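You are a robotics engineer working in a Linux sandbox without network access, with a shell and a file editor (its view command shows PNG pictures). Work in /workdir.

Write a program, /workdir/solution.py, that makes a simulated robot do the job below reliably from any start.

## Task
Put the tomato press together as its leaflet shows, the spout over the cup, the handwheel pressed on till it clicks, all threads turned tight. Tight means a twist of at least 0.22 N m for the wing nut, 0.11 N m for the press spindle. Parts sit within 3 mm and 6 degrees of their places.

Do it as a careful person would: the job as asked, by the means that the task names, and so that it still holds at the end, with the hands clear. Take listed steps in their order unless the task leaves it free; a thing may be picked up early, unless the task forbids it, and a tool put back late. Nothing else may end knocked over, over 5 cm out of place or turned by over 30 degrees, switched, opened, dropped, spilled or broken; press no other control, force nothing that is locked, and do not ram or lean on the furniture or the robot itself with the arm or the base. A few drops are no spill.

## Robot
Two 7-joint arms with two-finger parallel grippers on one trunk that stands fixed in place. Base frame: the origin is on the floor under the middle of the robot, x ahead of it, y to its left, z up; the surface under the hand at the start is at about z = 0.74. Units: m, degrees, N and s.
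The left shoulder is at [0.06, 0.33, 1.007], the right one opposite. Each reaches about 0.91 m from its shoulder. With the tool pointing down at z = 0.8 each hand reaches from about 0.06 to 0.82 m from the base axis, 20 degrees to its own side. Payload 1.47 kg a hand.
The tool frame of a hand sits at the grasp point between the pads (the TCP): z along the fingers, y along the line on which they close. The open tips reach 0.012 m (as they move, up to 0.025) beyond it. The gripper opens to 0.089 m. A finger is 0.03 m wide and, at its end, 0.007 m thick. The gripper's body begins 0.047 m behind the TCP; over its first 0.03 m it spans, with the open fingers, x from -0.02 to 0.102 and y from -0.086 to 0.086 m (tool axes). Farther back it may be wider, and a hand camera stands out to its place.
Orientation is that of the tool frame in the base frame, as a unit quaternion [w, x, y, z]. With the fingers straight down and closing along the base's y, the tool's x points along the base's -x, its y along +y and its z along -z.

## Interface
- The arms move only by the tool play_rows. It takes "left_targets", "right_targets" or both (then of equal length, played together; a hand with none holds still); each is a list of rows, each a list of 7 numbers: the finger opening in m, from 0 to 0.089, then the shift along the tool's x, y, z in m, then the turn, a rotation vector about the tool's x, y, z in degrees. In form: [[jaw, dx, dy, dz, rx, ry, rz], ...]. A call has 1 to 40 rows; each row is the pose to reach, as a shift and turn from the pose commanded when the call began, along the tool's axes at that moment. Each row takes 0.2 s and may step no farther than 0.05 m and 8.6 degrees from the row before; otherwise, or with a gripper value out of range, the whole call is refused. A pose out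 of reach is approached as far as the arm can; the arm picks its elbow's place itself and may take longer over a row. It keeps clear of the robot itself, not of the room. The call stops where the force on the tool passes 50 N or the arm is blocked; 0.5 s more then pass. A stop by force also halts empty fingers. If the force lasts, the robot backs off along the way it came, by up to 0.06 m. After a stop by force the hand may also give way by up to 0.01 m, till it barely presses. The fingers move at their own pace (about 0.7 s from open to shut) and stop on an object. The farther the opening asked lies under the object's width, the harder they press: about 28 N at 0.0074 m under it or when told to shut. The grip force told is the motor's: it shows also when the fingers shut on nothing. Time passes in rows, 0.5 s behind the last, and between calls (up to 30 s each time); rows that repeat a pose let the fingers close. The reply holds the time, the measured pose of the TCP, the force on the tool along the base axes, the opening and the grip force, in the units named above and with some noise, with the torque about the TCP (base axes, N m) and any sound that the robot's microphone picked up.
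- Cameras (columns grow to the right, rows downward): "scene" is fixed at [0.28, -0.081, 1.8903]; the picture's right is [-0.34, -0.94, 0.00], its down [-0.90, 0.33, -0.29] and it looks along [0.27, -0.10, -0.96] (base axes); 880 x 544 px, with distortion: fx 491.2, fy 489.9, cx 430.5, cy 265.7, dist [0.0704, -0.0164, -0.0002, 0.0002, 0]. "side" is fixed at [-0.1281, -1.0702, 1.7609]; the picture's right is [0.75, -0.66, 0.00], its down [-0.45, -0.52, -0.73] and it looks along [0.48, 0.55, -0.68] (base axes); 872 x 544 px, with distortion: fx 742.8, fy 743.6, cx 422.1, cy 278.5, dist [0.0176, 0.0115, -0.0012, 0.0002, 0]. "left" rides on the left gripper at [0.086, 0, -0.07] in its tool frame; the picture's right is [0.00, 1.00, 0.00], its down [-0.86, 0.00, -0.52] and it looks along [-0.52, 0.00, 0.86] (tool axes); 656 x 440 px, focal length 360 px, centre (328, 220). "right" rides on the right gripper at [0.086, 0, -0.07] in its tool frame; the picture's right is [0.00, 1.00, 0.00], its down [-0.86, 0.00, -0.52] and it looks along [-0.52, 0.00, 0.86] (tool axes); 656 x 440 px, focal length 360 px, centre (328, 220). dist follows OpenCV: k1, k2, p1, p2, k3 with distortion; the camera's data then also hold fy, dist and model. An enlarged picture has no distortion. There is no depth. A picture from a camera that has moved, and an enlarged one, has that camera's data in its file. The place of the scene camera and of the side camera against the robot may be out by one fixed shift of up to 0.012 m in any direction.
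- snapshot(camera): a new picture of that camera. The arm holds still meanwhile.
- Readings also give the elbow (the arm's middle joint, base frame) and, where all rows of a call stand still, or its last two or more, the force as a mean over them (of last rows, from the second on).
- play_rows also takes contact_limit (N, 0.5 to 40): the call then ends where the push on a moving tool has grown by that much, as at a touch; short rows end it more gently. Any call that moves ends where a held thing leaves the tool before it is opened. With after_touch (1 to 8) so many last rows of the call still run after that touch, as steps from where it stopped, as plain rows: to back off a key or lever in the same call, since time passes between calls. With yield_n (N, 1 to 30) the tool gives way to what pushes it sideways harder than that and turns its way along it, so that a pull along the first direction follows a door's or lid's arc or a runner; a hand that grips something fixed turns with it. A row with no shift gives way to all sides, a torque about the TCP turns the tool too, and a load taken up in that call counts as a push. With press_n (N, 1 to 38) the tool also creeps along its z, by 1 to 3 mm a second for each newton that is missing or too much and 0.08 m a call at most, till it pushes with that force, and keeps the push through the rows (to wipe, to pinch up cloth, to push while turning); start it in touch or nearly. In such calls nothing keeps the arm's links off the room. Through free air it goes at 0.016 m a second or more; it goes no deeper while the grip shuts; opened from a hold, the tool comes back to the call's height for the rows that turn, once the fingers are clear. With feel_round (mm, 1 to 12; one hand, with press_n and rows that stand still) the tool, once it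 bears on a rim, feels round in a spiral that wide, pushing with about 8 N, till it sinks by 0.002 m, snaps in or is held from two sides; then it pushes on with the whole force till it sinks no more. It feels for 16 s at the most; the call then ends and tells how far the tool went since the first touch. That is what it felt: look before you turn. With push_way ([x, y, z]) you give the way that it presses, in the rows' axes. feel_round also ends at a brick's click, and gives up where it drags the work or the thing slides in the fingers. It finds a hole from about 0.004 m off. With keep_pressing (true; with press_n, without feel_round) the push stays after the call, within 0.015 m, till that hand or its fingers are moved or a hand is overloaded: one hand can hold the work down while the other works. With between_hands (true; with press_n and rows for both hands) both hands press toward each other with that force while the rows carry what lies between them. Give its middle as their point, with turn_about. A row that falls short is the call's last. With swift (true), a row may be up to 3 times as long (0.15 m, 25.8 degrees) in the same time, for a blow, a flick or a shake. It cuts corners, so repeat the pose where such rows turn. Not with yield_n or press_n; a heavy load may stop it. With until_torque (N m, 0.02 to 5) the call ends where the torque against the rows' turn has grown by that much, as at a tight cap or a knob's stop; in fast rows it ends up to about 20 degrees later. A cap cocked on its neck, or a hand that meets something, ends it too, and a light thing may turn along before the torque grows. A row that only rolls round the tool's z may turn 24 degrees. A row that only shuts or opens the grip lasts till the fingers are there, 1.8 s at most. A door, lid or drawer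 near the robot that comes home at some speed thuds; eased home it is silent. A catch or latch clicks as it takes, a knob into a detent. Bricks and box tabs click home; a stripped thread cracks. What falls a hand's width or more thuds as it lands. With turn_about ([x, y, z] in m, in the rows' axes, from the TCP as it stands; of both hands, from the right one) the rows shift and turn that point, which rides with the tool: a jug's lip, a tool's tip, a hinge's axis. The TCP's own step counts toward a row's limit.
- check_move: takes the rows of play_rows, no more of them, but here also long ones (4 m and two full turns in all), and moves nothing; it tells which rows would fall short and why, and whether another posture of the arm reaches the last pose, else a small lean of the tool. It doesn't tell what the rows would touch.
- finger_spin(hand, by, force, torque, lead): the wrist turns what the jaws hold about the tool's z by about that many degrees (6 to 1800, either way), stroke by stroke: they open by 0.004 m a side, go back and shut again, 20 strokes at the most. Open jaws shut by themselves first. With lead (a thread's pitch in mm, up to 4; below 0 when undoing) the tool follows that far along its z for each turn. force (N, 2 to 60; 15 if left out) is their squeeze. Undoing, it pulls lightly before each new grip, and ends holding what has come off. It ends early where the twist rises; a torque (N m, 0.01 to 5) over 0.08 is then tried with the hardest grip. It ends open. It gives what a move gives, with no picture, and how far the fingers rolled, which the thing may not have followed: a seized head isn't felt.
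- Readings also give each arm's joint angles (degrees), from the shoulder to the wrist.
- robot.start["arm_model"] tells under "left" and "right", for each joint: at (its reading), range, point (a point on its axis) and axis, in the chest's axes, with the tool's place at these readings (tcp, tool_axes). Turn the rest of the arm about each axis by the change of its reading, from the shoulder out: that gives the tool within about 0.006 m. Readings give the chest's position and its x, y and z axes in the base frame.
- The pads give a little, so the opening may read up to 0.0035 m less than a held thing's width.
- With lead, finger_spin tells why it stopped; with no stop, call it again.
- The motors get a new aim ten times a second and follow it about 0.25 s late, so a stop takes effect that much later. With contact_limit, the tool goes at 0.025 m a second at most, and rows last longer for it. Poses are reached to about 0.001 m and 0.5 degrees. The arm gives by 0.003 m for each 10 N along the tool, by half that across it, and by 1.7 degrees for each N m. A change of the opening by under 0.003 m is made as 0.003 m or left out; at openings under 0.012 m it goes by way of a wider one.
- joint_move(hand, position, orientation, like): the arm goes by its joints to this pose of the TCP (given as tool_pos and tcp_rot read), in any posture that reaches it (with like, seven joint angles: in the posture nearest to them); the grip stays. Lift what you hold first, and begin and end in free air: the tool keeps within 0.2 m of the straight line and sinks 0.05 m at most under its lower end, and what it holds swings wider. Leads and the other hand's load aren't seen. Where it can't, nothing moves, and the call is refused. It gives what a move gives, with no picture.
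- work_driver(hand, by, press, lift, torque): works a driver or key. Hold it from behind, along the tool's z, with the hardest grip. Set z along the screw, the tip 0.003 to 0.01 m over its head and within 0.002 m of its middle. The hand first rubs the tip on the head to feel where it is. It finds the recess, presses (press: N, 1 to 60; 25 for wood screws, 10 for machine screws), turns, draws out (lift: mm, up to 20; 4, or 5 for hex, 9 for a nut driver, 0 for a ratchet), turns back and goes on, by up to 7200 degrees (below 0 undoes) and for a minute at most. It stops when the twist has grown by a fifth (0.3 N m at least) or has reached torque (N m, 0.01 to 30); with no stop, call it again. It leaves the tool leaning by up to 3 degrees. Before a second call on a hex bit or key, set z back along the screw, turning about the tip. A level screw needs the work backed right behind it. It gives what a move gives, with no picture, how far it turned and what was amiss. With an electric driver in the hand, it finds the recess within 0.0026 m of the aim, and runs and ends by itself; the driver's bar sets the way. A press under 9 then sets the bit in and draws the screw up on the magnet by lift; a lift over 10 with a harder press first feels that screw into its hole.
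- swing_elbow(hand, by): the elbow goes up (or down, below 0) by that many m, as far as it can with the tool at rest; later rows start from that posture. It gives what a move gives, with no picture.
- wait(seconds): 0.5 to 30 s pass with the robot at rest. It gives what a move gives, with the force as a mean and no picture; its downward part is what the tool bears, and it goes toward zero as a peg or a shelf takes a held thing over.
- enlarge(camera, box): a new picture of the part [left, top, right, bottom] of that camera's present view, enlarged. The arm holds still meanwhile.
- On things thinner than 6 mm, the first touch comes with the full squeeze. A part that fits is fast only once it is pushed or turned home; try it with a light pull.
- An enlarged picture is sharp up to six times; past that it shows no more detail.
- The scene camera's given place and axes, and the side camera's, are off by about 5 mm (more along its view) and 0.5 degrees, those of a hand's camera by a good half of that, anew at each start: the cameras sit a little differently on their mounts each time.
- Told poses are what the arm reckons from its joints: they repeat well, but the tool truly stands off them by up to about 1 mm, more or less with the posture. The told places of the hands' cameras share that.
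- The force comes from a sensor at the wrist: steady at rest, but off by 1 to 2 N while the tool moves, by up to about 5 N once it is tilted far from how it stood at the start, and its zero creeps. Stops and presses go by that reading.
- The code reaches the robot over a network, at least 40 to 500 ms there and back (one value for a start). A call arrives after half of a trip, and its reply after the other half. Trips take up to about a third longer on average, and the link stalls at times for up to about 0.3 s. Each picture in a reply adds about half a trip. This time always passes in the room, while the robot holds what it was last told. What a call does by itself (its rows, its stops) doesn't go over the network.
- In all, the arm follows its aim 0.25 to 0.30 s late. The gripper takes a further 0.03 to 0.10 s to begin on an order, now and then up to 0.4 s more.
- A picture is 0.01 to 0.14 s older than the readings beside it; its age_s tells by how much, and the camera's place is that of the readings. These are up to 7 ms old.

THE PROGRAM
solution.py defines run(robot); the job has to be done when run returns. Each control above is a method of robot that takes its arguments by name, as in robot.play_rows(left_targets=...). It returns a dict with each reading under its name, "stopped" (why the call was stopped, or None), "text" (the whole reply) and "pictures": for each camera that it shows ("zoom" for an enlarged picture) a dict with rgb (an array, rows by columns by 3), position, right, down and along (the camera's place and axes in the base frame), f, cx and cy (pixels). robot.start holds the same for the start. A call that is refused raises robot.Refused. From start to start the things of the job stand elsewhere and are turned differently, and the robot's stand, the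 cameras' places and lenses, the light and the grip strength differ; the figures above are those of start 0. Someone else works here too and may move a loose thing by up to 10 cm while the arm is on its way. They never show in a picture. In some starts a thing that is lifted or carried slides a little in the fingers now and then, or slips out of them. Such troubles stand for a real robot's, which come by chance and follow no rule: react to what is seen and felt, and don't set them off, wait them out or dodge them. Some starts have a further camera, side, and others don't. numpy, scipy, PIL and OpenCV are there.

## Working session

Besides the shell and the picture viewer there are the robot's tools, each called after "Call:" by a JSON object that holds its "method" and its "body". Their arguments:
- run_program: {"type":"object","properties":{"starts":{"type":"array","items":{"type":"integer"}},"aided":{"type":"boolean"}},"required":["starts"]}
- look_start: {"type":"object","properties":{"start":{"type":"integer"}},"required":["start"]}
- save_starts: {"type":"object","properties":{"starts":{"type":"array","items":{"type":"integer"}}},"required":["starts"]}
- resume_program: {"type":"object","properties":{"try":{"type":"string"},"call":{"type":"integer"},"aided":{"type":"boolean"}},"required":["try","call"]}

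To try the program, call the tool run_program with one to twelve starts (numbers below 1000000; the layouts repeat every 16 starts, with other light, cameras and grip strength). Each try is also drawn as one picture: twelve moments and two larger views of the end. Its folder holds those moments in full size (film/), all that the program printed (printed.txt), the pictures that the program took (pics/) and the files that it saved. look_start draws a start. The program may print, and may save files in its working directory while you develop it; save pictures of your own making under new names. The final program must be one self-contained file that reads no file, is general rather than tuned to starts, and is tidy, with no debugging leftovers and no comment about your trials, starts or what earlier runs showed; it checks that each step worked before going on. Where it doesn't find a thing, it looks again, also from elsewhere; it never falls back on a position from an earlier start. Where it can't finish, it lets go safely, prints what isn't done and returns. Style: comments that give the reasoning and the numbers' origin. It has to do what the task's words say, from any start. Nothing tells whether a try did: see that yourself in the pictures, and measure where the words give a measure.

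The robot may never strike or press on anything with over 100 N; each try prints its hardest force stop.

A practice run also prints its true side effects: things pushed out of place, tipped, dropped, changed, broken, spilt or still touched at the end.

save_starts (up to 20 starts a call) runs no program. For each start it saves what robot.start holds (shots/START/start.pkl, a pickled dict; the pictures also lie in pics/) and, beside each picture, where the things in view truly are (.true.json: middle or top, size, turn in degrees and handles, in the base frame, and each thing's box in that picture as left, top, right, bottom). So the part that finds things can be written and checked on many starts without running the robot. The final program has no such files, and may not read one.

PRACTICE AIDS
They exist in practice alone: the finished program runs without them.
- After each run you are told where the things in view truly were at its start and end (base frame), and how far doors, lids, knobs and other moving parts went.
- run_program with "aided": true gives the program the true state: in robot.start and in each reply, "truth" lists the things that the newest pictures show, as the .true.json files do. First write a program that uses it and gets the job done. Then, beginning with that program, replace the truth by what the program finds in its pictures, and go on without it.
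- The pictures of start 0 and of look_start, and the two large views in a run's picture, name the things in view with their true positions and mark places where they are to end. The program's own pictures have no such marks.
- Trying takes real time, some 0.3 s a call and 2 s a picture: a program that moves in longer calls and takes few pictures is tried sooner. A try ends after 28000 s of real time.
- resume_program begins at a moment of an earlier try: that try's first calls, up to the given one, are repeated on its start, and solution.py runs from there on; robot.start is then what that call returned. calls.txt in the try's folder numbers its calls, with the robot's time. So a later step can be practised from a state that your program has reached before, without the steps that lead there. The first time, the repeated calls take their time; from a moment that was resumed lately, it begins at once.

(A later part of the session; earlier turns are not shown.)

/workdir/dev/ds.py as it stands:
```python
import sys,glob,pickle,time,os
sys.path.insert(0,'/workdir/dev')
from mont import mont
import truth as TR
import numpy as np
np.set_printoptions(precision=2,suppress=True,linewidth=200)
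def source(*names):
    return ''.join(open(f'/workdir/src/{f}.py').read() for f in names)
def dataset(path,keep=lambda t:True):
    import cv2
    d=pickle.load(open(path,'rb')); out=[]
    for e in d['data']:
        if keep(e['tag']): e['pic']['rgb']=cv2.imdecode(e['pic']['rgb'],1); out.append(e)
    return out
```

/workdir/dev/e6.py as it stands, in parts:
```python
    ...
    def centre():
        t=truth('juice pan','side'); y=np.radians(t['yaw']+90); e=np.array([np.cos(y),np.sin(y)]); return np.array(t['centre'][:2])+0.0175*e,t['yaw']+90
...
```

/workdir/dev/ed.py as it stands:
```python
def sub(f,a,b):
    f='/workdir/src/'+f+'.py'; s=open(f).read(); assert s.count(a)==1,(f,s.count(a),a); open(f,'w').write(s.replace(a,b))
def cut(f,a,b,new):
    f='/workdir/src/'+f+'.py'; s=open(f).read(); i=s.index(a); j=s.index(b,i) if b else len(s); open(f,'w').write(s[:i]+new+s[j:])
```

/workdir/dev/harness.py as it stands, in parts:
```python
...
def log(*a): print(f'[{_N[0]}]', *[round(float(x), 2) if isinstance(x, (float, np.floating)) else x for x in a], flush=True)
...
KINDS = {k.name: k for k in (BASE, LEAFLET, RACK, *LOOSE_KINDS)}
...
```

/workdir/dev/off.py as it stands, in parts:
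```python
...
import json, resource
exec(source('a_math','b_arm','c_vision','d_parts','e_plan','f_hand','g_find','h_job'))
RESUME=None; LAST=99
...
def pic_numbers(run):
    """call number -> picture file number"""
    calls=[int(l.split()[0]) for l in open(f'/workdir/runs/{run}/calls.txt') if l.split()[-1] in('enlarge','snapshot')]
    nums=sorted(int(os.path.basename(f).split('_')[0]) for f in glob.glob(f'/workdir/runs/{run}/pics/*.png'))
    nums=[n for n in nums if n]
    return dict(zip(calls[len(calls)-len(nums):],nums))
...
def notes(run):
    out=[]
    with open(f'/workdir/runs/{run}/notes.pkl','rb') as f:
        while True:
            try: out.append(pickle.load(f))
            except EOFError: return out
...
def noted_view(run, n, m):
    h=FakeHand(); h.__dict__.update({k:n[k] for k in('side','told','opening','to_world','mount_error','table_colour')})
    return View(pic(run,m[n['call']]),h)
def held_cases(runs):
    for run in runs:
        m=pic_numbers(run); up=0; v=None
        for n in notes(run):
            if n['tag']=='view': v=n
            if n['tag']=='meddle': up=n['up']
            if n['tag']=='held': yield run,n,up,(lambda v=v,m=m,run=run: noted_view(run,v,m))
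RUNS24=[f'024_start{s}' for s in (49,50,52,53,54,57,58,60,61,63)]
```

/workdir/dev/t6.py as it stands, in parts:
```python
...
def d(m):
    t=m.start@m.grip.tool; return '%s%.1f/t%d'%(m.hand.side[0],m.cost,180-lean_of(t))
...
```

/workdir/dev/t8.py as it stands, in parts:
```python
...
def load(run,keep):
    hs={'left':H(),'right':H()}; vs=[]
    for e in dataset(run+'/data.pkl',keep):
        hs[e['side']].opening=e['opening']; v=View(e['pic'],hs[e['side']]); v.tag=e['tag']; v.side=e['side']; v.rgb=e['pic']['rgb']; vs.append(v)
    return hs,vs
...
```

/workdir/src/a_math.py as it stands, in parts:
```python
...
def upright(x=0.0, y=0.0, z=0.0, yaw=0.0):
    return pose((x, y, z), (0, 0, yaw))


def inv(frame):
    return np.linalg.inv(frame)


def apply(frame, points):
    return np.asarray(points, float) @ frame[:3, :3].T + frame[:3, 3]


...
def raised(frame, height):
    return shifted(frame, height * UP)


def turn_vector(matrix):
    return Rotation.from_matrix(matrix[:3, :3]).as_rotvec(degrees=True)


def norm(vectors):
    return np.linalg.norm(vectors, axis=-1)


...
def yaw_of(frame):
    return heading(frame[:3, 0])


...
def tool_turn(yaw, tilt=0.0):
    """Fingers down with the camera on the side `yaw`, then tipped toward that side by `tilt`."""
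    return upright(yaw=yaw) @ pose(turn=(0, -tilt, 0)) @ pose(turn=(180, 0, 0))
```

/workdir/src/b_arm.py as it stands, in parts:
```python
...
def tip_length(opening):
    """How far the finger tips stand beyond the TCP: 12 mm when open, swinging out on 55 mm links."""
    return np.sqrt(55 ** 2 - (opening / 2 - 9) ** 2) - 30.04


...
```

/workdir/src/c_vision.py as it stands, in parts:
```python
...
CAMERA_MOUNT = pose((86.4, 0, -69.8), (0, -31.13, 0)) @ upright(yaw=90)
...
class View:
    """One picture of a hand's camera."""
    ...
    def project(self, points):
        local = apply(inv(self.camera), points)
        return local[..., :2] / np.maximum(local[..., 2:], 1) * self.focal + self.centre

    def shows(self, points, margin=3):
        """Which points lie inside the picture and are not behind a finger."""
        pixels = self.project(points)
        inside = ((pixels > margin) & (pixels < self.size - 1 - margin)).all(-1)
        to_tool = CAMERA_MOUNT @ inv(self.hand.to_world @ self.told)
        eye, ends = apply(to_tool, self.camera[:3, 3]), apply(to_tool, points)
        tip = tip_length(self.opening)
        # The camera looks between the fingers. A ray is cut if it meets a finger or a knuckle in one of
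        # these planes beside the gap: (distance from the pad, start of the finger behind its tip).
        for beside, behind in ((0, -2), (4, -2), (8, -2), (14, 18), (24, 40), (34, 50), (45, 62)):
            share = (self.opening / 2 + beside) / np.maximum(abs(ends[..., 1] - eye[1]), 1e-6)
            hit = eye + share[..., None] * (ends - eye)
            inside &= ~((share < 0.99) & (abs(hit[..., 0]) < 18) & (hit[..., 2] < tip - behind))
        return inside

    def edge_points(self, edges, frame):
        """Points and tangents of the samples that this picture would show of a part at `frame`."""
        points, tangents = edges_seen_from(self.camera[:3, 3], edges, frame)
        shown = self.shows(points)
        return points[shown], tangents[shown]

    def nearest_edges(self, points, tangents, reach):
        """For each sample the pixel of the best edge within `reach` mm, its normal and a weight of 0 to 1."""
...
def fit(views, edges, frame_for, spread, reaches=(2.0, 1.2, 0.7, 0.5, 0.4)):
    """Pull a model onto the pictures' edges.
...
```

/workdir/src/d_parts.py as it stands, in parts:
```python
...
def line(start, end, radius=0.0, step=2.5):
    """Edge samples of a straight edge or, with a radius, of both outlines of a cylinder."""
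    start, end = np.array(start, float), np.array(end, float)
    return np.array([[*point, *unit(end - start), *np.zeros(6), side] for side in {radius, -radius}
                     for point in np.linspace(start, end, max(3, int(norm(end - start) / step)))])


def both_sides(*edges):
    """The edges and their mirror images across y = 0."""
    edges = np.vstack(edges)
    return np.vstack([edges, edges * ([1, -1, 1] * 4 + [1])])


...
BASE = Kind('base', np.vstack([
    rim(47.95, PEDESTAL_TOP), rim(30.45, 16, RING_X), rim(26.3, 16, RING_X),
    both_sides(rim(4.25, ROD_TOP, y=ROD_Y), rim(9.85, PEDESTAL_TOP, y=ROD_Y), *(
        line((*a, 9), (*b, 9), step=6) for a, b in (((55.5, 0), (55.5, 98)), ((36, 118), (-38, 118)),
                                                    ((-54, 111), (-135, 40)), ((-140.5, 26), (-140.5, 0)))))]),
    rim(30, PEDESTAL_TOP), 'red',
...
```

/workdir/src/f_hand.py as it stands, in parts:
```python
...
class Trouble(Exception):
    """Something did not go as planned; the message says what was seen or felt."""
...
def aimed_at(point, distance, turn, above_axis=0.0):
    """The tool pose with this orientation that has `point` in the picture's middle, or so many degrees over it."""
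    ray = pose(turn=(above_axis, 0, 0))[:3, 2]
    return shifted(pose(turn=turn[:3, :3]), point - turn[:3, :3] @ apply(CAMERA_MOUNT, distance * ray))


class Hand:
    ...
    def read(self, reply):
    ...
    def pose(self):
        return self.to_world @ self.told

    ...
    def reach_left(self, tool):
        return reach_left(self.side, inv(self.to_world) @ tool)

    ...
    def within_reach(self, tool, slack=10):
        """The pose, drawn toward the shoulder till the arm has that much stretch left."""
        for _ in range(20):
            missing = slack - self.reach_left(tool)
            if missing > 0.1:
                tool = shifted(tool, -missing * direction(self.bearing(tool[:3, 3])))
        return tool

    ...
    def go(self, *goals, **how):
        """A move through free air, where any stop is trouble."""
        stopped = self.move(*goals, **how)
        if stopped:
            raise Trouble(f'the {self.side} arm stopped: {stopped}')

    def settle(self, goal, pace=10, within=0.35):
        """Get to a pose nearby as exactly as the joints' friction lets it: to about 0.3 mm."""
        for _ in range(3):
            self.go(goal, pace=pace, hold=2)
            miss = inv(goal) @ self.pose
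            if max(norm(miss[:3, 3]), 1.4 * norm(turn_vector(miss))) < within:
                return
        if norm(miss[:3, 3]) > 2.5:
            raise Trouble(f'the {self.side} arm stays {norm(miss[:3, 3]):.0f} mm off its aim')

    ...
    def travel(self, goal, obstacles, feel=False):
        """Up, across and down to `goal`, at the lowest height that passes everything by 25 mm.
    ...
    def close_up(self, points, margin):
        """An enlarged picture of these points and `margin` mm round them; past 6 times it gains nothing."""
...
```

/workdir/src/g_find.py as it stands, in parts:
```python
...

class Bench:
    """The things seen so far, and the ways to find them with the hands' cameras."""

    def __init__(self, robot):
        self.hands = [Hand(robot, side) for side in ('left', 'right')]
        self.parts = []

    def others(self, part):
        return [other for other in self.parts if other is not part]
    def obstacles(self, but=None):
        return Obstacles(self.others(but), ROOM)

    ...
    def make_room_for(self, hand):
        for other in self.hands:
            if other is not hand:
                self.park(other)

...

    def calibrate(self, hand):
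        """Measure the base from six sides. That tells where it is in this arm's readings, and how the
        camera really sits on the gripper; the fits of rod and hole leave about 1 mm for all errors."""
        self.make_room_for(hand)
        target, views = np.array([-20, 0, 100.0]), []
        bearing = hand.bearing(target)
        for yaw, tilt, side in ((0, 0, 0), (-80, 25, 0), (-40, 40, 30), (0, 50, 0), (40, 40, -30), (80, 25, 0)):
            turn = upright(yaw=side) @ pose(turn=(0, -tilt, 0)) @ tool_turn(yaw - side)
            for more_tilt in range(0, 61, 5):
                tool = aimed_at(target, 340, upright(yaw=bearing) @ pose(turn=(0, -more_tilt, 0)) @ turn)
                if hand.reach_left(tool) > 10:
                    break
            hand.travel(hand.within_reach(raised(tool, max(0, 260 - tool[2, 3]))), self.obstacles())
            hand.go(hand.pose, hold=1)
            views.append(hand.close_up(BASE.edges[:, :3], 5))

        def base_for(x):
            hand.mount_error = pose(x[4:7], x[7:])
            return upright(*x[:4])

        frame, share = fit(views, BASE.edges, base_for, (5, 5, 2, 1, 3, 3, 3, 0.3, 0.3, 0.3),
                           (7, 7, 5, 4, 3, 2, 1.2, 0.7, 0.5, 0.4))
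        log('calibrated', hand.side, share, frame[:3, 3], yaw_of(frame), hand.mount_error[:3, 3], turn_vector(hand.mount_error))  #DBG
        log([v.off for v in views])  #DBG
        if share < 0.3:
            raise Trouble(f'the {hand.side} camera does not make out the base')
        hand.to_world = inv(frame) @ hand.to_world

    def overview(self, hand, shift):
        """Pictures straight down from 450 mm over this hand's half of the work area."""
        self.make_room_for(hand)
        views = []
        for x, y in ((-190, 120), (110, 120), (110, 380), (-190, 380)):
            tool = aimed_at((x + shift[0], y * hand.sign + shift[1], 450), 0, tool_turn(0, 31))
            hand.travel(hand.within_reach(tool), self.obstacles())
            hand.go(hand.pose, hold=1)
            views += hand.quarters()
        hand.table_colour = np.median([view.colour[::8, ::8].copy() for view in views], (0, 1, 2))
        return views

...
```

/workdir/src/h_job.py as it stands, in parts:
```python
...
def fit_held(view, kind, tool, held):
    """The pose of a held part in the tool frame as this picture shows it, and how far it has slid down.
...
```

View /workdir/pics/m.png

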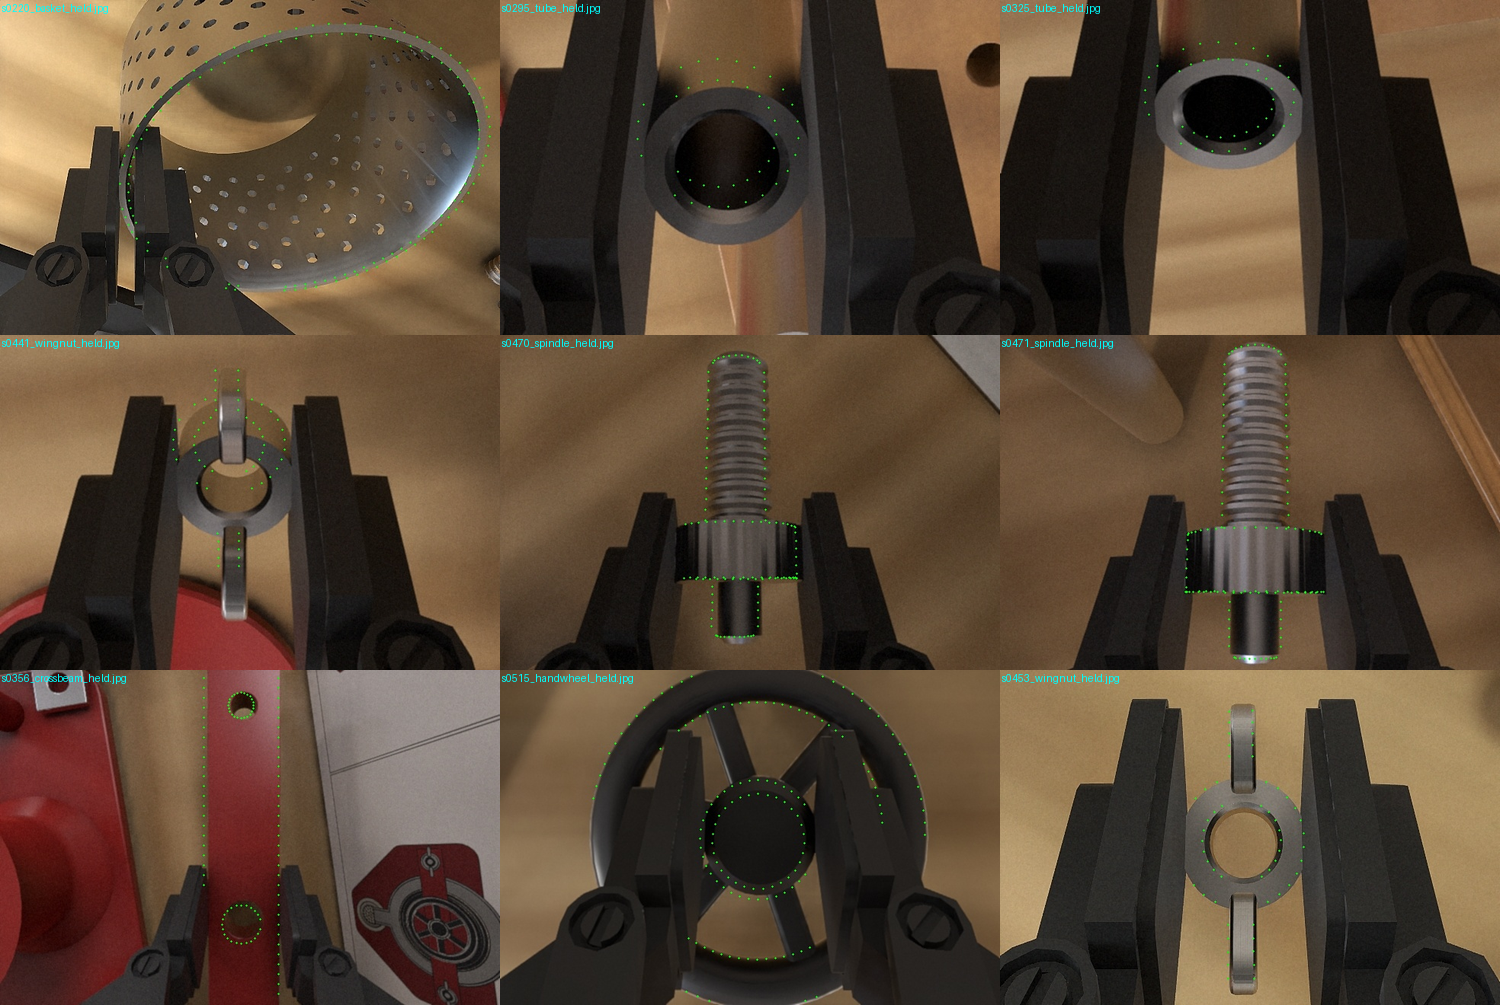

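```bash
cd /workdir/dev; cat > f1.py <<'EOF'
from off import *
ims=[]
for run in RUNS24[-3:]:
    m=pic_numbers(run); N=[n for n in notes(run) if n['tag']=='view']
    for n in N[23:31]:
        print(run,n['call'],n['side'],n['opening'],end='; ')
run=RUNS24[-1]; m=pic_numbers(run); N=[n for n in notes(run) if n['tag']=='view' and n['side']=='right']
out=[]
for n in N[6:10]:
    v=noted_view(run,n,m); im=v.rgb[...,::-1].copy()
    tool=n['to_world']@n['told']; w=n['opening']/2; t=tip_length(n['opening'])
    for s in (1,-1):
        for a,b in (((15,w,t),(15,w+7,t)),((15,w,t),(-15,w,t)),((15,w,t),(15,w,t-40)),((-15,w,t),(-15,w,t-40)),((15,w+7,t),(15,w+7,t-20))):
            P=v.project(apply(tool,np.linspace(a,b,8)*(1,s,1)))
            for x,y in P: cv2.circle(im,(int(round(x)),int(round(y))),1,(0,255,0),-1)
    out.append((255*(im/255.)**0.6).astype(np.uint8))
cv2.imwrite('../pics/m.png',np.vstack([np.hstack(out[:2]),np.hstack(out[2:])]))
EOF
python3 f1.py; grep -h calibrated ../runs/024*/log.txt | sed 's/  */ /g'
```

```text
024_start60 54 right 88.8; 024_start60 57 right 88.8; 024_start60 60 right 88.8; 024_start60 63 right 88.8; 024_start60 66 right 88.8; 024_start60 69 right 88.8; 024_start60 73 right 88.8; 024_start60 74 right 88.8; 024_start61 54 right 88.7; 024_start61 57 right 88.7; 024_start61 60 right 88.7; 024_start61 63 right 88.7; 024_start61 66 right 88.7; 024_start61 69 right 88.7; 024_start61 72 right 88.7; 024_start61 73 right 88.7; 024_start63 54 right 88.8; 024_start63 57 right 88.8; 024_start63 60 right 88.8; 024_start63 63 right 88.8; 024_start63 66 right 88.8; 024_start63 69 right 88.8; 024_start63 72 right 88.8; 024_start63 73 right 88.8; [25] calibrated left 0.52 [-0.56 -1.22 0.17] 0.25 [3.43 1.07 1.18] [ 0.06 -0.2 -0.07]
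[69] calibrated right 0.64 [-1.1 -1.28 0.65] 0.13 [1.49 0.5 4.13] [0.15 0.03 0.14]
[25] calibrated left 0.56 [ 2.94 -0.8 0.11] 0.31 [ 0.95 -1.32 -0.43] [ 0.18 -0.03 0.05]
[69] calibrated right 0.57 [ 2.82 -1.35 1.47] 0.21 [0.33 1.04 0.92] [-0.23 0.05 0.01]
[25] calibrated left 0.61 [-0.17 -0.73 0.05] -0.65 [ 0.69 -1.64 1. ] [-0.23 0.11 -0.08]
[69] calibrated right 0.64 [ 0.26 -1.03 0.22] -0.79 [ 1.04 0.7 -1.61] [-0.19 -0.08 -0.27]
[25] calibrated left 0.65 [ 0. -1.01 0.23] 0.17 [ 1.34 1.72 -3.28] [ 0.19 -0.17 0.13]
[69] calibrated right 0.56 [ 0.26 -0.52 -0.42] 0.01 [0.23 2.98 4.69] [ 0.11 -0.05 0.06]
[25] calibrated left 0.56 [-1.96 1.92 -0.11] -0.84 [-0.43 1.39 -0.38] [-0.05 -0.13 -0.04]
[69] calibrated right 0.56 [-1.28 3.26 2.19] -0.74 [-1.51 1.96 3.12] [-0.19 -0.1 -0.02]
[25] calibrated left 0.54 [ 0.98 -4.43 0.07] 0.34 [ 2.12 -0.8 -0.72] [0.03 0.23 0.14]
[69] calibrated right 0.55 [ 0.51 -4.31 0.29] 0.54 [ 1.41 -2.26 0.82] [-0.14 -0.27 0.13]
[25] calibrated left 0.66 [-0.8 0.99 0.18] 0.23 [0.63 1.15 2.13] [ 0.02 -0.11 -0.01]
[69] calibrated right 0.64 [-0.21 -0.11 1.07] 0.08 [-1.72 0.11 4.71] [-0.02 0.11 0.11]
[25] calibrated left 0.64 [ 0.08 -1.4 0.02] -0.02 [ 1.89 0.07 -1.58] [-0.01 -0.06 0.08]
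[69] calibrated right 0.58 [-0.18 -2.64 -0.37] -0.32 [-0.32 -1.12 0.21] [ 0. -0.21 -0.07]
[25] calibrated left 0.53 [-1.28 4.78 -0.55] -0.92 [-0.8 1.33 11.35] [-0.01 -0.1 -0.04]
[69] calibrated right 0.66 [-1.39 4.78 0.11] -1.1 [1.47 0.58 0.28] [-0.06 -0.04 -0. ]
[25] calibrated left 0.58 [-0.89 -2.07 0.07] -0.0 [-0.83 0.38 -4.87] [-0.22 0.06 -0.12]
[69] calibrated right 0.52 [-0.44 -0.33 -0.02] 0.01 [3.34 0.66 1.5 ] [-0.26 0.2 0.04]
```

View /workdir/pics/m.png

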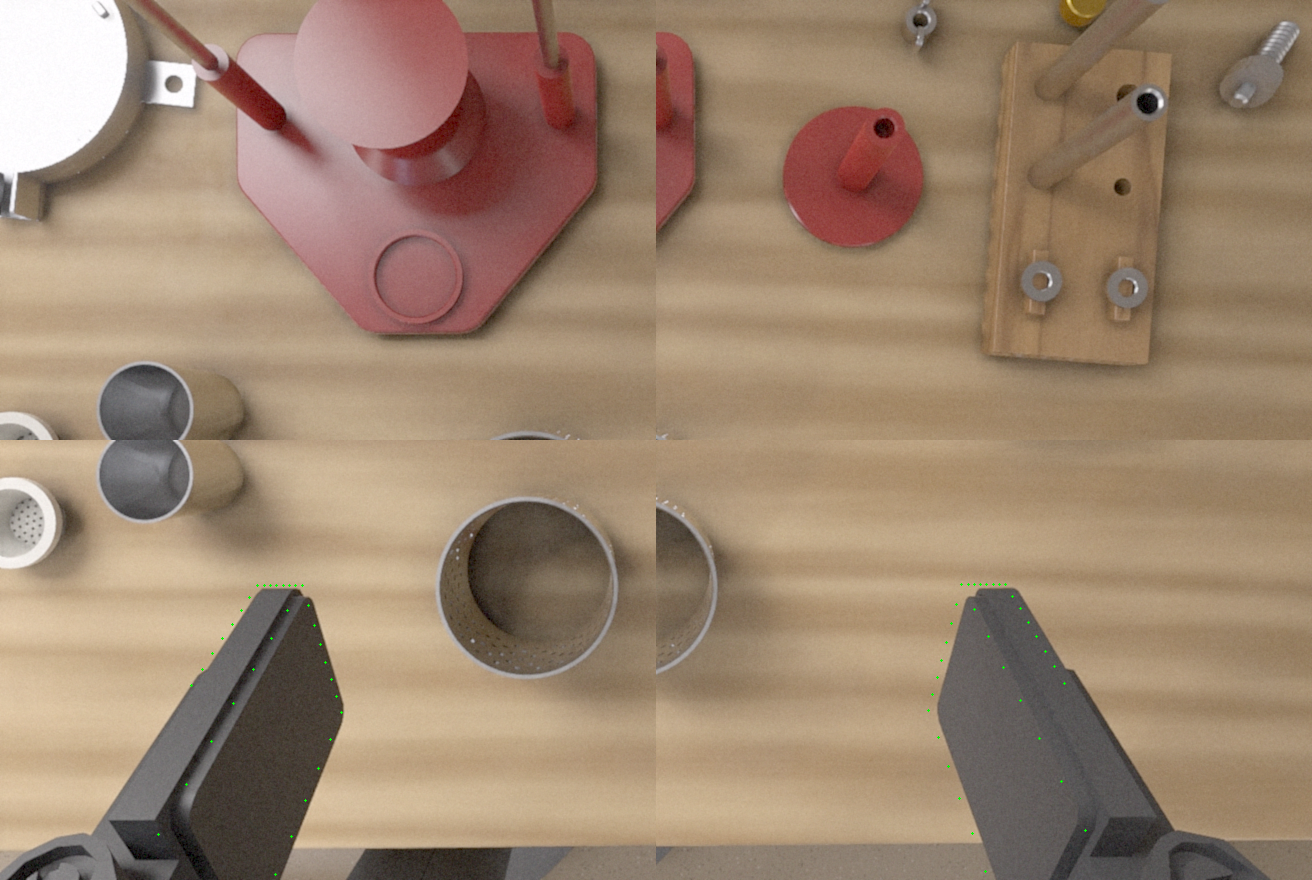

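```bash
cd /workdir/dev; cat > f2.py <<'EOF'
from off import *
import off; off.log=lambda *a:0
# silhouettes: dark finger against the table. params: offsets of four edges
def edges_for(w,t,p):
    return both_sides(line((15,w+2.5,t+p[0]),(15,w+6,t+p[0]),step=0.5), line((15,w+7+p[1],t-2),(15,w+7+p[1],t-13),step=1),
                      line((11,w,t-1.5+p[2]),(-11,w,t-1.5+p[2]),step=1.5), line((-14+p[3],w,t-5),(-14+p[3],w,t-28),step=1.5))
View.shows=lambda s,points,margin=3: ((s.project(points)>margin)&(s.project(points)<s.size-1-margin)).all(-1)
data=[]
for run in RUNS24:
    m=pic_numbers(run); NN=[n for n in notes(run) if n['tag']=='view']
    for side in('left','right'):
        N=[n for n in NN if n['side']==side and n['call']<100][-16:]
        N=[n for n in NN if n['side']==side]; i=[k for k in range(len(N)-3) if N[k+3]['call']-N[k]['call']==3][0]
        vs=[noted_view(run,n,m) for n in N[i+2:i+4]]
        data.append((run,side,vs,N[i]))
def solve(vs,n,p,reach=(4,3,2,1,0.5,0.3,0.2)):
    tool=vs[0].hand.to_world@vs[0].told@inv(CAMERA_MOUNT); X=np.zeros(3)
    def ff(x):
        X[:]=x
        for v in vs: v.hand.mount_error=pose(x)@n['mount_error']
        return tool
    E=edges_for(n['opening']/2,tip_length(n['opening']),p)
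    f,share=fit(vs,E,ff,(4,4,4),reach)
    res=[]
    for v in vs:
        pts,tg=v.edge_points(E,tool); fo,no,w=v.nearest_edges(pts,tg,0.5)
        res.append((apply(inv(tool),pts),((v.project(pts)-fo)*no).sum(1),w))
    return X.copy(),share,res
p=np.zeros(4)
for it in range(2):
    D=[]
    for run,side,vs,n in data:
        x,share,res=solve(vs,n,p); D.append(x)
        r=np.concatenate([a[1] for a in res]); w=np.concatenate([a[2] for a in res])
        if it==0: print(run,side,'base fit',n['mount_error'][:3,3],'finger delta',x,'share %.2f rms %.3f'%(share,np.sqrt((w*r*r).sum()/w.sum())))
    print('mean',np.median(D,0),'sd',np.std(D,0)); break
im=vs[0].rgb[...,::-1].copy()
for x,y in vs[0].project(apply(vs[0].hand.to_world@vs[0].told@inv(CAMERA_MOUNT),edges_for(n['opening']/2,tip_length(n['opening']),p)[:,:3])): cv2.circle(im,(int(round(x)),int(round(y))),1,(0,255,0),-1)
cv2.imwrite('../pics/m.png',cv2.resize(im[120:,100:450],None,fx=2.5,fy=2.5))
EOF
python3 f2.py
```

```text
024_start49 left base fit [3.43 1.07 1.18] finger delta [ 0.06 -0.14  0.  ] share 0.65 rms 0.096
024_start49 right base fit [1.49 0.5  4.13] finger delta [-0.37 -0.83  0.28] share 0.67 rms 0.169
024_start50 left base fit [ 0.95 -1.32 -0.43] finger delta [-0.05 -0.12 -0.97] share 0.63 rms 0.073
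024_start50 right base fit [0.33 1.04 0.92] finger delta [-0.97 -0.44 -0.15] share 0.67 rms 0.202
024_start52 left base fit [ 0.69 -1.64  1.  ] finger delta [-0.1  -0.04 -0.32] share 0.62 rms 0.121
024_start52 right base fit [ 1.04  0.7  -1.61] finger delta [ 0.2   0.01 -0.67] share 0.64 rms 0.208
024_start53 left base fit [ 1.34  1.72 -3.28] finger delta [-0.31  0.34 -0.54] share 0.62 rms 0.176
024_start53 right base fit [0.23 2.98 4.69] finger delta [ 0.29 -0.47  0.11] share 0.56 rms 0.237
024_start54 left base fit [-0.43  1.39 -0.38] finger delta [ 0.23 -0.54 -0.37] share 0.64 rms 0.111
024_start54 right base fit [-1.51  1.96  3.12] finger delta [-0.4   0.03 -0.37] share 0.65 rms 0.096
024_start57 left base fit [ 2.12 -0.8  -0.72] finger delta [-0.15 -0.11 -0.65] share 0.64 rms 0.117
024_start57 right base fit [ 1.41 -2.26  0.82] finger delta [-0.12 -0.39 -0.43] share 0.62 rms 0.169
024_start58 left base fit [0.63 1.15 2.13] finger delta [-0.39 -0.39 -0.46] share 0.65 rms 0.073
024_start58 right base fit [-1.72  0.11  4.71] finger delta [-0.84 -1.02 -0.42] share 0.68 rms 0.091
024_start60 left base fit [ 1.89  0.07 -1.58] finger delta [-0.02 -0.59 -0.85] share 0.64 rms 0.080
024_start60 right base fit [-0.32 -1.12  0.21] finger delta [ 0.23 -0.89 -0.45] share 0.68 rms 0.143
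024_start61 left base fit [-0.8   1.33 11.35] finger delta [ 0.13  0.81 -0.2 ] share 0.62 rms 0.129
024_start61 right base fit [1.47 0.58 0.28] finger delta [-0.11 -0.22 -0.2 ] share 0.64 rms 0.072
024_start63 left base fit [-0.83  0.38 -4.87] finger delta [-0.82 -0.34 -0.82] share 0.67 rms 0.112
024_start63 right base fit [3.34 0.66 1.5 ] finger delta [-1.03 -0.06 -1.18] share 0.69 rms 0.125
mean [-0.12 -0.28 -0.43] sd [0.4  0.41 0.35]
```

View /workdir/pics/m.png

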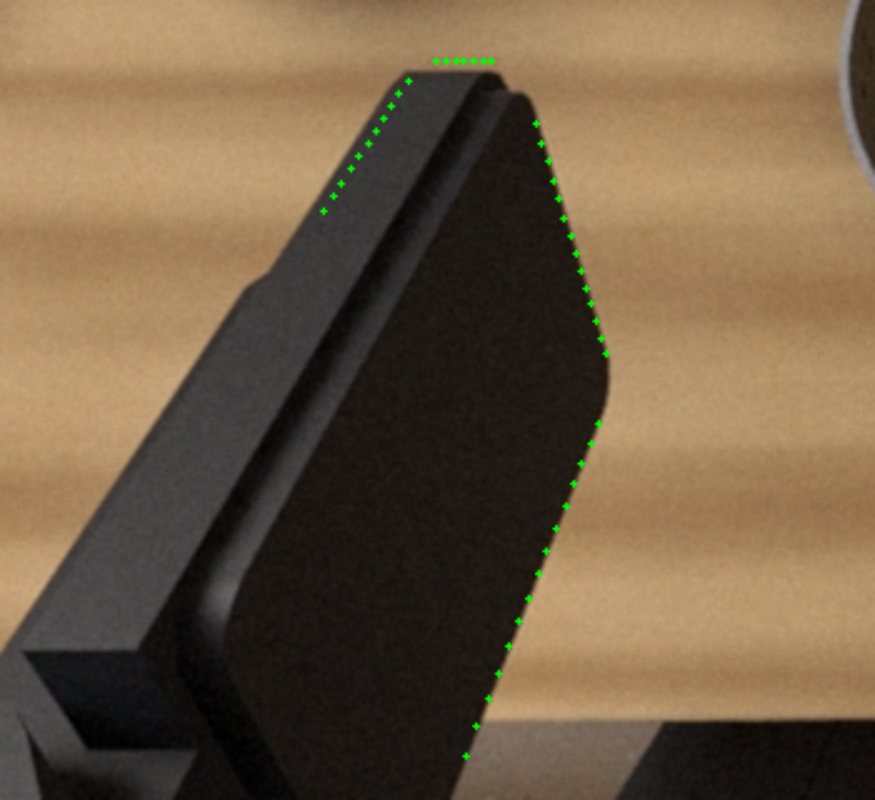

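```bash
cd /workdir/dev; python3 - <<'EOF'
s=open('f2.py').read()
s=s.replace("""line((15,w+2.5,t+p[0]),(15,w+6,t+p[0]),step=0.5), line((15,w+7+p[1],t-2),(15,w+7+p[1],t-13),step=1),
                      ""","")
s=s.replace("step=1.5","step=0.7")
s=s.replace("print('mean',np.median(D,0),'sd',np.std(D,0)); break","""d=CAMERA_MOUNT[:3,:3]@np.mean(D,0); print('p',p,'mean',np.mean(D,0),'sd',np.std(D,0),'tool',d); p[2]-=d[2]; p[3]-=d[0]""").replace("range(2)","range(3)").replace("if it==0","if it==2")
open('f2.py','w').write(s)
EOF
python3 f2.py | cut -c8-
```

```text
. 0. 0.] mean [-0.22 -0.24 -0.43] sd [0.39 0.39 0.36] tool [ 0.43 -0.22 -0.25]
   0.    0.25 -0.43] mean [-0.23 -0.01 -0.03] sd [0.4  0.38 0.34] tool [ 0.02 -0.23 -0.02]
rt49 left base fit [3.43 1.07 1.18] finger delta [0.06 0.1  0.46] share 0.99 rms 0.026
rt49 right base fit [1.49 0.5  4.13] finger delta [-0.37 -0.56  0.74] share 0.99 rms 0.167
rt50 left base fit [ 0.95 -1.32 -0.43] finger delta [-0.05  0.12 -0.52] share 0.97 rms 0.048
rt50 right base fit [0.33 1.04 0.92] finger delta [-0.83  0.17  0.25] share 0.98 rms 0.157
rt52 left base fit [ 0.69 -1.64  1.  ] finger delta [-0.1   0.18  0.13] share 0.97 rms 0.080
rt52 right base fit [ 1.04  0.7  -1.61] finger delta [ 0.18  0.26 -0.3 ] share 0.99 rms 0.111
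rt53 left base fit [ 1.34  1.72 -3.28] finger delta [-0.33  0.6  -0.12] share 0.99 rms 0.081
rt53 right base fit [0.23 2.98 4.69] finger delta [ 0.29  0.14 -0.04] share 0.99 rms 0.217
rt54 left base fit [-0.43  1.39 -0.38] finger delta [ 0.23 -0.3   0.09] share 0.99 rms 0.028
rt54 right base fit [-1.51  1.96  3.12] finger delta [-0.41  0.26  0.08] share 0.99 rms 0.062
rt57 left base fit [ 2.12 -0.8  -0.72] finger delta [-0.15  0.12 -0.19] share 0.99 rms 0.032
rt57 right base fit [ 1.41 -2.26  0.82] finger delta [-0.12 -0.14  0.01] share 0.98 rms 0.134
rt58 left base fit [0.63 1.15 2.13] finger delta [-0.39 -0.15  0.  ] share 0.99 rms 0.020
rt58 right base fit [-1.72  0.11  4.71] finger delta [-0.85 -0.8   0.03] share 0.99 rms 0.043
rt60 left base fit [ 1.89  0.07 -1.58] finger delta [-0.02 -0.35 -0.39] share 0.99 rms 0.019
rt60 right base fit [-0.32 -1.12  0.21] finger delta [ 0.22 -0.31  0.21] share 0.99 rms 0.170
rt61 left base fit [-0.8   1.33 11.35] finger delta [0.1  0.98 0.24] share 0.79 rms 0.093
rt61 right base fit [1.47 0.58 0.28] finger delta [-0.11  0.01  0.26] share 0.97 rms 0.029
rt63 left base fit [-0.83  0.38 -4.87] finger delta [-0.83 -0.1  -0.37] share 0.99 rms 0.045
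rt63 right base fit [3.34 0.66 1.5 ] finger delta [-1.03  0.18 -0.73] share 0.99 rms 0.025
   0.    0.27 -0.45] mean [-0.23  0.02 -0.01] sd [0.39 0.38 0.34] tool [-0.01 -0.23 -0.02]
```

```bash
cd /workdir/dev; cat > p.py <<'EOF'
from ed import *
sub('c_vision', "            share = (self.opening / 2 + beside) / np.maximum(abs(ends[..., 1] - eye[1]), 1e-6)\n",
 "            aside = ends[..., 1] - eye[1]\n            share = (self.opening / 2 + beside - np.sign(aside) * eye[1]) / np.maximum(abs(aside), 1e-6)\n")
cut('g_find', "    def calibrate(self, hand):", "    def overview(", '''    def calibrate(self, hand):
        """Measure the base from six sides; the fits of rod and hole leave about 1 mm for all errors."""
        self.make_room_for(hand)
        target, views = np.array([-20, 0, 100.0]), []
        bearing = hand.bearing(target)
        for yaw, tilt, side in ((0, 0, 0), (-80, 25, 0), (-40, 40, 30), (0, 50, 0), (40, 40, -30), (80, 25, 0)):
            turn = upright(yaw=side) @ pose(turn=(0, -tilt, 0)) @ tool_turn(yaw - side)
            for more_tilt in range(0, 61, 5):
                tool = aimed_at(target, 340, upright(yaw=bearing) @ pose(turn=(0, -more_tilt, 0)) @ turn)
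                if hand.reach_left(tool) > 10:
                    break
            hand.travel(hand.within_reach(raised(tool, max(0, 260 - tool[2, 3]))), self.obstacles())
            hand.go(hand.pose, hold=1)
            views.append(hand.close_up(BASE.edges[:, :3], 12))
            if not yaw and tilt:   # here the black pads stand out against the table
                of_pads = hand.close_up(apply(hand.pose, pad_edges(hand.opening)[:, :3]), 12)
        hand.to_world = inv(fit_camera(hand, views, of_pads)) @ hand.to_world

''')
sub('g_find', "class Bench:", '''def pad_edges(opening):
    """The end and the far side of both pads, in the tool frame."""
    y, z = opening / 2, tip_length(opening) - 1.25
    return both_sides(line((11, y, z), (-11, y, z), step=0.7), line((-14.45, y, z - 4), (-14.45, y, z - 26), step=0.7))


def fit_camera(hand, views, of_pads):
    """Work out how the camera really sits on the gripper, and return the base's pose in this arm's readings.

    From afar a shift of the camera looks much like a turn, which leaves it up to 1 mm off. The pads
    are near and tell the shift; the turn about them is then found from the base once more."""
    pivot = pose(apply(inv(CAMERA_MOUNT), (0, 0, 0)))
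    base, tool = np.eye(4), hand.to_world @ of_pads.told @ inv(CAMERA_MOUNT)

    def base_for(x):
        hand.mount_error = mount @ pivot @ pose(x[4:7], x[7:]) @ inv(pivot)
        return upright(*x[:4]) @ base

    def tool_for(x):
        hand.mount_error = mount @ pose(x)
        return tool

    mount = hand.mount_error
    base, share = fit(views, BASE.edges, base_for, (5, 5, 2, 1, 4, 4, 4, 0.3, 0.3, 0.3), (9, 7, 7, 5, 4, 3, 2, 1.2, 0.7, 0.5))
    log('calibrated', hand.side, share, base[:3, 3], yaw_of(base), hand.mount_error[:3, 3], turn_vector(hand.mount_error))  #DBG
    mount = hand.mount_error
    _, pad_share = fit([of_pads], pad_edges(of_pads.opening), tool_for, (2, 2, 2), (2, 1.2, 0.7, 0.4, 0.2))
    mount = hand.mount_error
    base, share = fit(views, BASE.edges, base_for, (2, 2, 2, 1, 0.03, 0.03, 0.03, 0.3, 0.3, 0.3))
    log('   with pads', pad_share, share, base[:3, 3], yaw_of(base), hand.mount_error[:3, 3], turn_vector(hand.mount_error))  #DBG
    if share < 0.3 or pad_share < 0.4:
        hand.mount_error = np.eye(4)
        raise Trouble(f'the {hand.side} camera does not make out the base and the fingers')
    return base


class Bench:''')
EOF
python3 p.py; cat > f3.py <<'EOF'
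from off import *
import off
fix={}
for run in RUNS24:
    m=pic_numbers(run); NN=[n for n in notes(run) if n['tag']=='view']
    for side in('left','right'):
        N=[n for n in NN if n['side']==side]; i=[k for k in range(len(N)-3) if N[k+3]['call']-N[k]['call']==3][0]
        vs=[noted_view(run,n,m) for n in N[i-6:i+4]]; h=vs[0].hand
        for v in vs: v.hand=h
        # stitch the two lower quarters into one view of both pads
        a,b=vs[-2:]; d=int(round(a.centre[0]-b.centre[0])); im=np.hstack([a.rgb[:,:d],cv2.warpAffine(b.rgb,np.array([[1,0,a.centre[0]-b.centre[0]-d],[0,1,a.centre[1]-b.centre[1]]]),b.rgb.shape[1::-1],borderMode=1)])
        a.rgb=im; a.size=np.array(im.shape[1::-1]); h.side=side
        base=fit_camera(h,vs[:6],a); fix[run,side]=(inv(base)@h.to_world,h.mount_error)
pickle.dump(fix,open('fix24.pkl','wb'))
EOF
python3 f3.py | sed 's/  */ /g'
```

```text
[0] calibrated left 0.53 [-0.6 -1.2 0.28] 0.19 [4.21 1.31 1.2 ] [ 0.08 -0.32 -0.05]
[0] with pads 0.99 0.52 [-0.52 -1.15 0.05] 0.2 [3.67 1.26 1.59] [ 0.09 -0.26 -0.03]
[0] calibrated right 0.64 [-1.09 -1.27 0.64] 0.11 [1.56 0.6 4.17] [0.17 0.02 0.16]
[0] with pads 0.99 0.64 [-0.96 -1.15 0.42] 0.12 [ 1.22 -0.32 4.55] [0.06 0.06 0.15]
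[0] calibrated left 0.56 [ 2.97 -0.82 0.06] 0.27 [ 1.09 -1.31 -0.34] [ 0.19 -0.05 0.07]
[0] with pads 0.96 0.56 [ 2.78 -0.68 0.41] 0.38 [ 0.88 -1.22 -0.96] [ 0.17 -0.03 0.01]
[0] calibrated right 0.57 [ 2.82 -1.29 1.46] 0.2 [0.04 0.86 1.05] [-0.26 0.09 0.03]
[0] with pads 0.98 0.57 [ 3.05 -1.22 1.27] 0.33 [-0.86 1.12 1.06] [-0.19 0.21 -0.01]
[0] calibrated left 0.61 [-0.17 -0.74 0.02] -0.67 [ 0.7 -1.79 1.03] [-0.25 0.11 -0.07]
[0] with pads 0.97 0.6 [-0.23 -0.72 0.12] -0.65 [ 0.56 -1.41 1.08] [-0.2 0.14 -0.09]
[0] calibrated right 0.64 [ 0.23 -1.04 0.26] -0.79 [ 1.25 0.75 -1.62] [-0.18 -0.11 -0.28]
[0] with pads 0.99 0.63 [ 0.18 -1.08 0.3 ] -0.76 [ 1.23 1.1 -1.98] [-0.14 -0.1 -0.33]
[0] calibrated left 0.65 [-0.02 -1. 0.29] 0.14 [ 1.51 1.98 -3.39] [ 0.23 -0.2 0.14]
[0] with pads 0.99 0.65 [-0.06 -0.95 0.36] 0.15 [ 0.98 2.53 -3.49] [ 0.3 -0.13 0.18]
[0] calibrated right 0.56 [ 0.3 -0.51 -0.47] 0.02 [0.41 3.21 4.87] [ 0.15 -0.08 0.04]
[0] with pads 0.99 0.57 [ 0.38 -0.48 -0.58] -0.01 [0.41 3.4 5.06] [ 0.19 -0.08 0.07]
[0] calibrated left 0.55 [-1.97 1.91 -0.1 ] -0.88 [-0.33 1.43 -0.4 ] [-0.05 -0.15 -0.01]
[0] with pads 0.99 0.55 [-1.93 1.86 -0.13] -0.92 [-0.06 1.03 -0.29] [-0.1 -0.19 0.01]
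[0] calibrated right 0.56 [-1.3 3.25 2.31] -0.74 [-1.62 2.09 3.16] [-0.18 -0.09 -0.03]
[0] with pads 0.99 0.56 [-1.4 3.27 2.52] -0.77 [-1.99 2.29 3.14] [-0.16 -0.04 0.01]
[0] calibrated left 0.54 [ 0.98 -4.47 0.05] 0.3 [ 2.2 -0.8 -0.74] [0.04 0.22 0.17]
[0] with pads 0.99 0.54 [ 0.9 -4.4 0.2] 0.29 [ 2. -0.64 -0.93] [0.05 0.25 0.21]
[0] calibrated right 0.56 [ 0.54 -4.29 0.26] 0.44 [ 2.09 -2.58 0.92] [-0.18 -0.38 0.21]
[0] with pads 0.98 0.56 [ 0.38 -4.37 0.35] 0.43 [ 1.51 -2.41 0.74] [-0.18 -0.3 0.24]
[0] calibrated left 0.67 [-0.8 0.99 0.22] 0.22 [0.68 1.16 2.21] [ 0.03 -0.11 -0.01]
[0] with pads 0.99 0.65 [-0.86 1.03 0.25] 0.26 [0.09 0.95 2.15] [-0.02 -0.03 -0.03]
[0] calibrated right 0.65 [-0.2 -0.11 1.1 ] 0.12 [-2.06 -0.16 4.98] [-0.06 0.16 0.09]
[0] with pads 0.99 0.64 [-0.06 -0.13 0.97] 0.23 [-3. -0.89 4.82] [-0.16 0.32 0.05]
[0] calibrated left 0.64 [ 0.06 -1.41 0.01] -0.1 [ 2.15 -0.02 -1.63] [-0.03 -0.11 0.13]
[0] with pads 0.99 0.63 [-0.01 -1.35 0.29] -0.12 [ 1.98 -0.43 -1.91] [-0.11 -0.08 0.16]
[0] calibrated right 0.58 [-0.19 -2.64 -0.4 ] -0.32 [-0.13 -1.19 0.29] [-0. -0.24 -0.08]
[0] with pads 0.99 0.59 [-0.05 -2.57 -0.54] -0.3 [-0.02 -1.52 0.4 ] [-0.03 -0.25 -0.09]
[0] calibrated left 0.53 [-1.23 4.74 -0.68] -0.99 [-0.56 1.1 11.79] [-0.03 -0.13 -0.01]
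[0] with pads 0.77 0.53 [-1.3 4.88 -0.63] -0.97 [-0.58 1.22 11. ] [-0.04 -0.15 0.01]
[0] calibrated right 0.65 [-1.41 4.77 0.14] -1.14 [1.65 0.65 0.26] [-0.05 -0.07 0.02]
[0] with pads 0.97 0.65 [-1.33 4.81 0.01] -1.16 [1.41 0.64 0.52] [-0.04 -0.04 0.05]
[0] calibrated left 0.58 [-0.92 -2.06 0.1 ] 0.01 [-0.78 0.39 -5.02] [-0.22 0.05 -0.14]
[0] with pads 0.98 0.57 [-1.08 -1.89 0.22] 0.07 [-1.95 0.22 -5.19] [-0.28 0.21 -0.15]
[0] calibrated right 0.52 [-0.41 -0.33 -0.07] 0.01 [3.39 0.51 1.68] [-0.28 0.19 0.03]
[0] with pads 0.99 0.51 [-0.62 -0.25 -0.38] 0.14 [1.95 0.91 0.74] [-0.23 0.37 -0.03]
```

```bash
cd /workdir/dev; cat > h1.py <<'EOF'
from off import *
import off; off.log=lambda *a:0
fix=pickle.load(open('fix24.pkl','rb'))
res={}; err=[]
for run,n,up,view in held_cases(RUNS24):
    v=view(); v.hand.mount_error=fix[run,v.hand.side][1]
    k=KINDS[n['kind']]; held,slide=fit_held(v,k,n['pose'],n['held'])
    sw=turn_vector(held@inv(n['held'])); err.append(slide-up)
    res.setdefault(k.name,[]).append('%s:%.1f>%.1f%s%s'%(run[-2:],up,slide,'(%.0f,%.0f)'%tuple(sw[:2]) if norm(sw)>1.5 else '','!!' if abs(up-slide)>1.5 else ''))
for k,v in res.items(): print(k,' '.join(v))
print(np.percentile(err,[5,25,50,75,95]))
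EOF
python3 h1.py
```

```text
cup 49:0.0>1.2 50:5.7>5.9 52:6.6>6.6 53:0.0>-0.3 54:9.5>10.4 57:16.7>16.6 58:0.0>0.8 60:7.0>7.4 61:10.3>9.9 63:10.6>9.9
sieve 49:2.3>2.4 50:0.0>0.2 52:2.5>2.6 53:1.8>0.9 54:2.3>3.0 57:0.0>0.5 58:0.0>0.8 60:4.0>4.5 61:1.8>1.8 63:0.0>-0.0
pan 49:0.0>0.3 50:9.7>10.8 52:5.3>4.1 53:0.0>-0.6 54:5.7>5.2 57:0.0>0.5 58:7.7>8.5 60:9.3>7.9 61:5.5>5.4 63:0.0>0.5
tray 49:0.0>0.9 50:5.4>7.0!! 52:0.0>0.7 53:0.0>1.2 57:0.0>-0.6 58:4.9>5.0 60:5.1>5.4 61:5.6>6.5 63:4.9>4.5
basket 49:16.6>18.1 50:7.0>8.2 52:0.0>18.2!! 53:0.0>0.8 54:8.0>7.9 57:0.0>1.1 58:0.0>1.6!! 60:0.0>0.9 61:0.0>0.6 63:0.0>0.2
plate 49:0.0>1.1 50:13.0>13.7 52:11.3>10.5 53:0.0>0.7 54:0.0>0.5 57:0.0>0.4 58:13.2>13.4 60:7.0>8.4 61:9.9>11.3 63:0.0>-0.2
pad 49:2.1>2.0 50:4.8>5.4 52:1.9>1.4 53:4.8>4.8 54:0.0>-0.4 57:2.7>2.8 60:1.7>1.6 61:1.7>1.3 63:4.7>4.4
tube 49:12.2>14.9!! 49:9.4>10.0 50:0.0>-0.1 50:0.0>0.6 52:0.0>-0.3 52:10.3>9.8 53:15.1>13.8 53:0.0>-0.3 54:0.0>-0.3 54:0.0>0.3 57:6.6>6.3 57:0.0>-0.1 58:12.8>14.6!! 58:0.0>1.0 60:0.0>-0.0 60:6.2>7.1 61:9.3>8.3 61:12.2>11.8 63:6.5>6.0 63:15.9>15.6
washer 49:0.0>2.1!! 49:0.8>2.0 50:2.0>2.5 50:1.7>2.6 52:1.1>0.7 52:1.1>1.6 53:0.0>1.1(-0,-2) 53:1.2>0.1 54:1.3>2.5 54:1.3>2.0 57:1.9>2.2 57:0.0>-0.1 58:1.7>2.7 58:1.0>-0.6!! 60:0.0>0.6 60:0.0>0.9 61:0.8>0.8 61:0.0>0.2 63:0.0>-0.3 63:0.9>1.3
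wing nut 49:2.1>0.3!! 50:0.0>1.4 52:0.0>-0.4 52:0.0>-0.1 53:2.7>1.7 53:2.9>3.0 54:2.3>2.6 54:0.0>0.2 57:0.0>0.1 57:1.3>1.1 58:2.4>3.8 60:2.7>3.3 60:1.8>2.6 61:1.4>1.0 63:1.6>1.9
spindle 49:4.0>4.4(0,2) 50:2.1>1.4(0,-2) 52:0.0>1.4 53:0.0>0.1 54:2.8>2.5 57:3.3>3.7 58:0.0>0.6(-0,2) 60:0.0>0.3(-0,-3) 61:0.0>3.5(0,2)!! 63:0.0>4.1(0,2)!!
handwheel 49:5.8>6.9 50:5.2>5.7 54:4.2>8.1!! 57:0.0>0.7 60:0.0>1.4 61:4.0>2.9(-0,-2) 63:6.1>4.9
crossbeam 50:0.0>0.9 52:1.8>0.6 63:4.5>5.1
[-1.13 -0.27  0.29  0.83  1.58]
```

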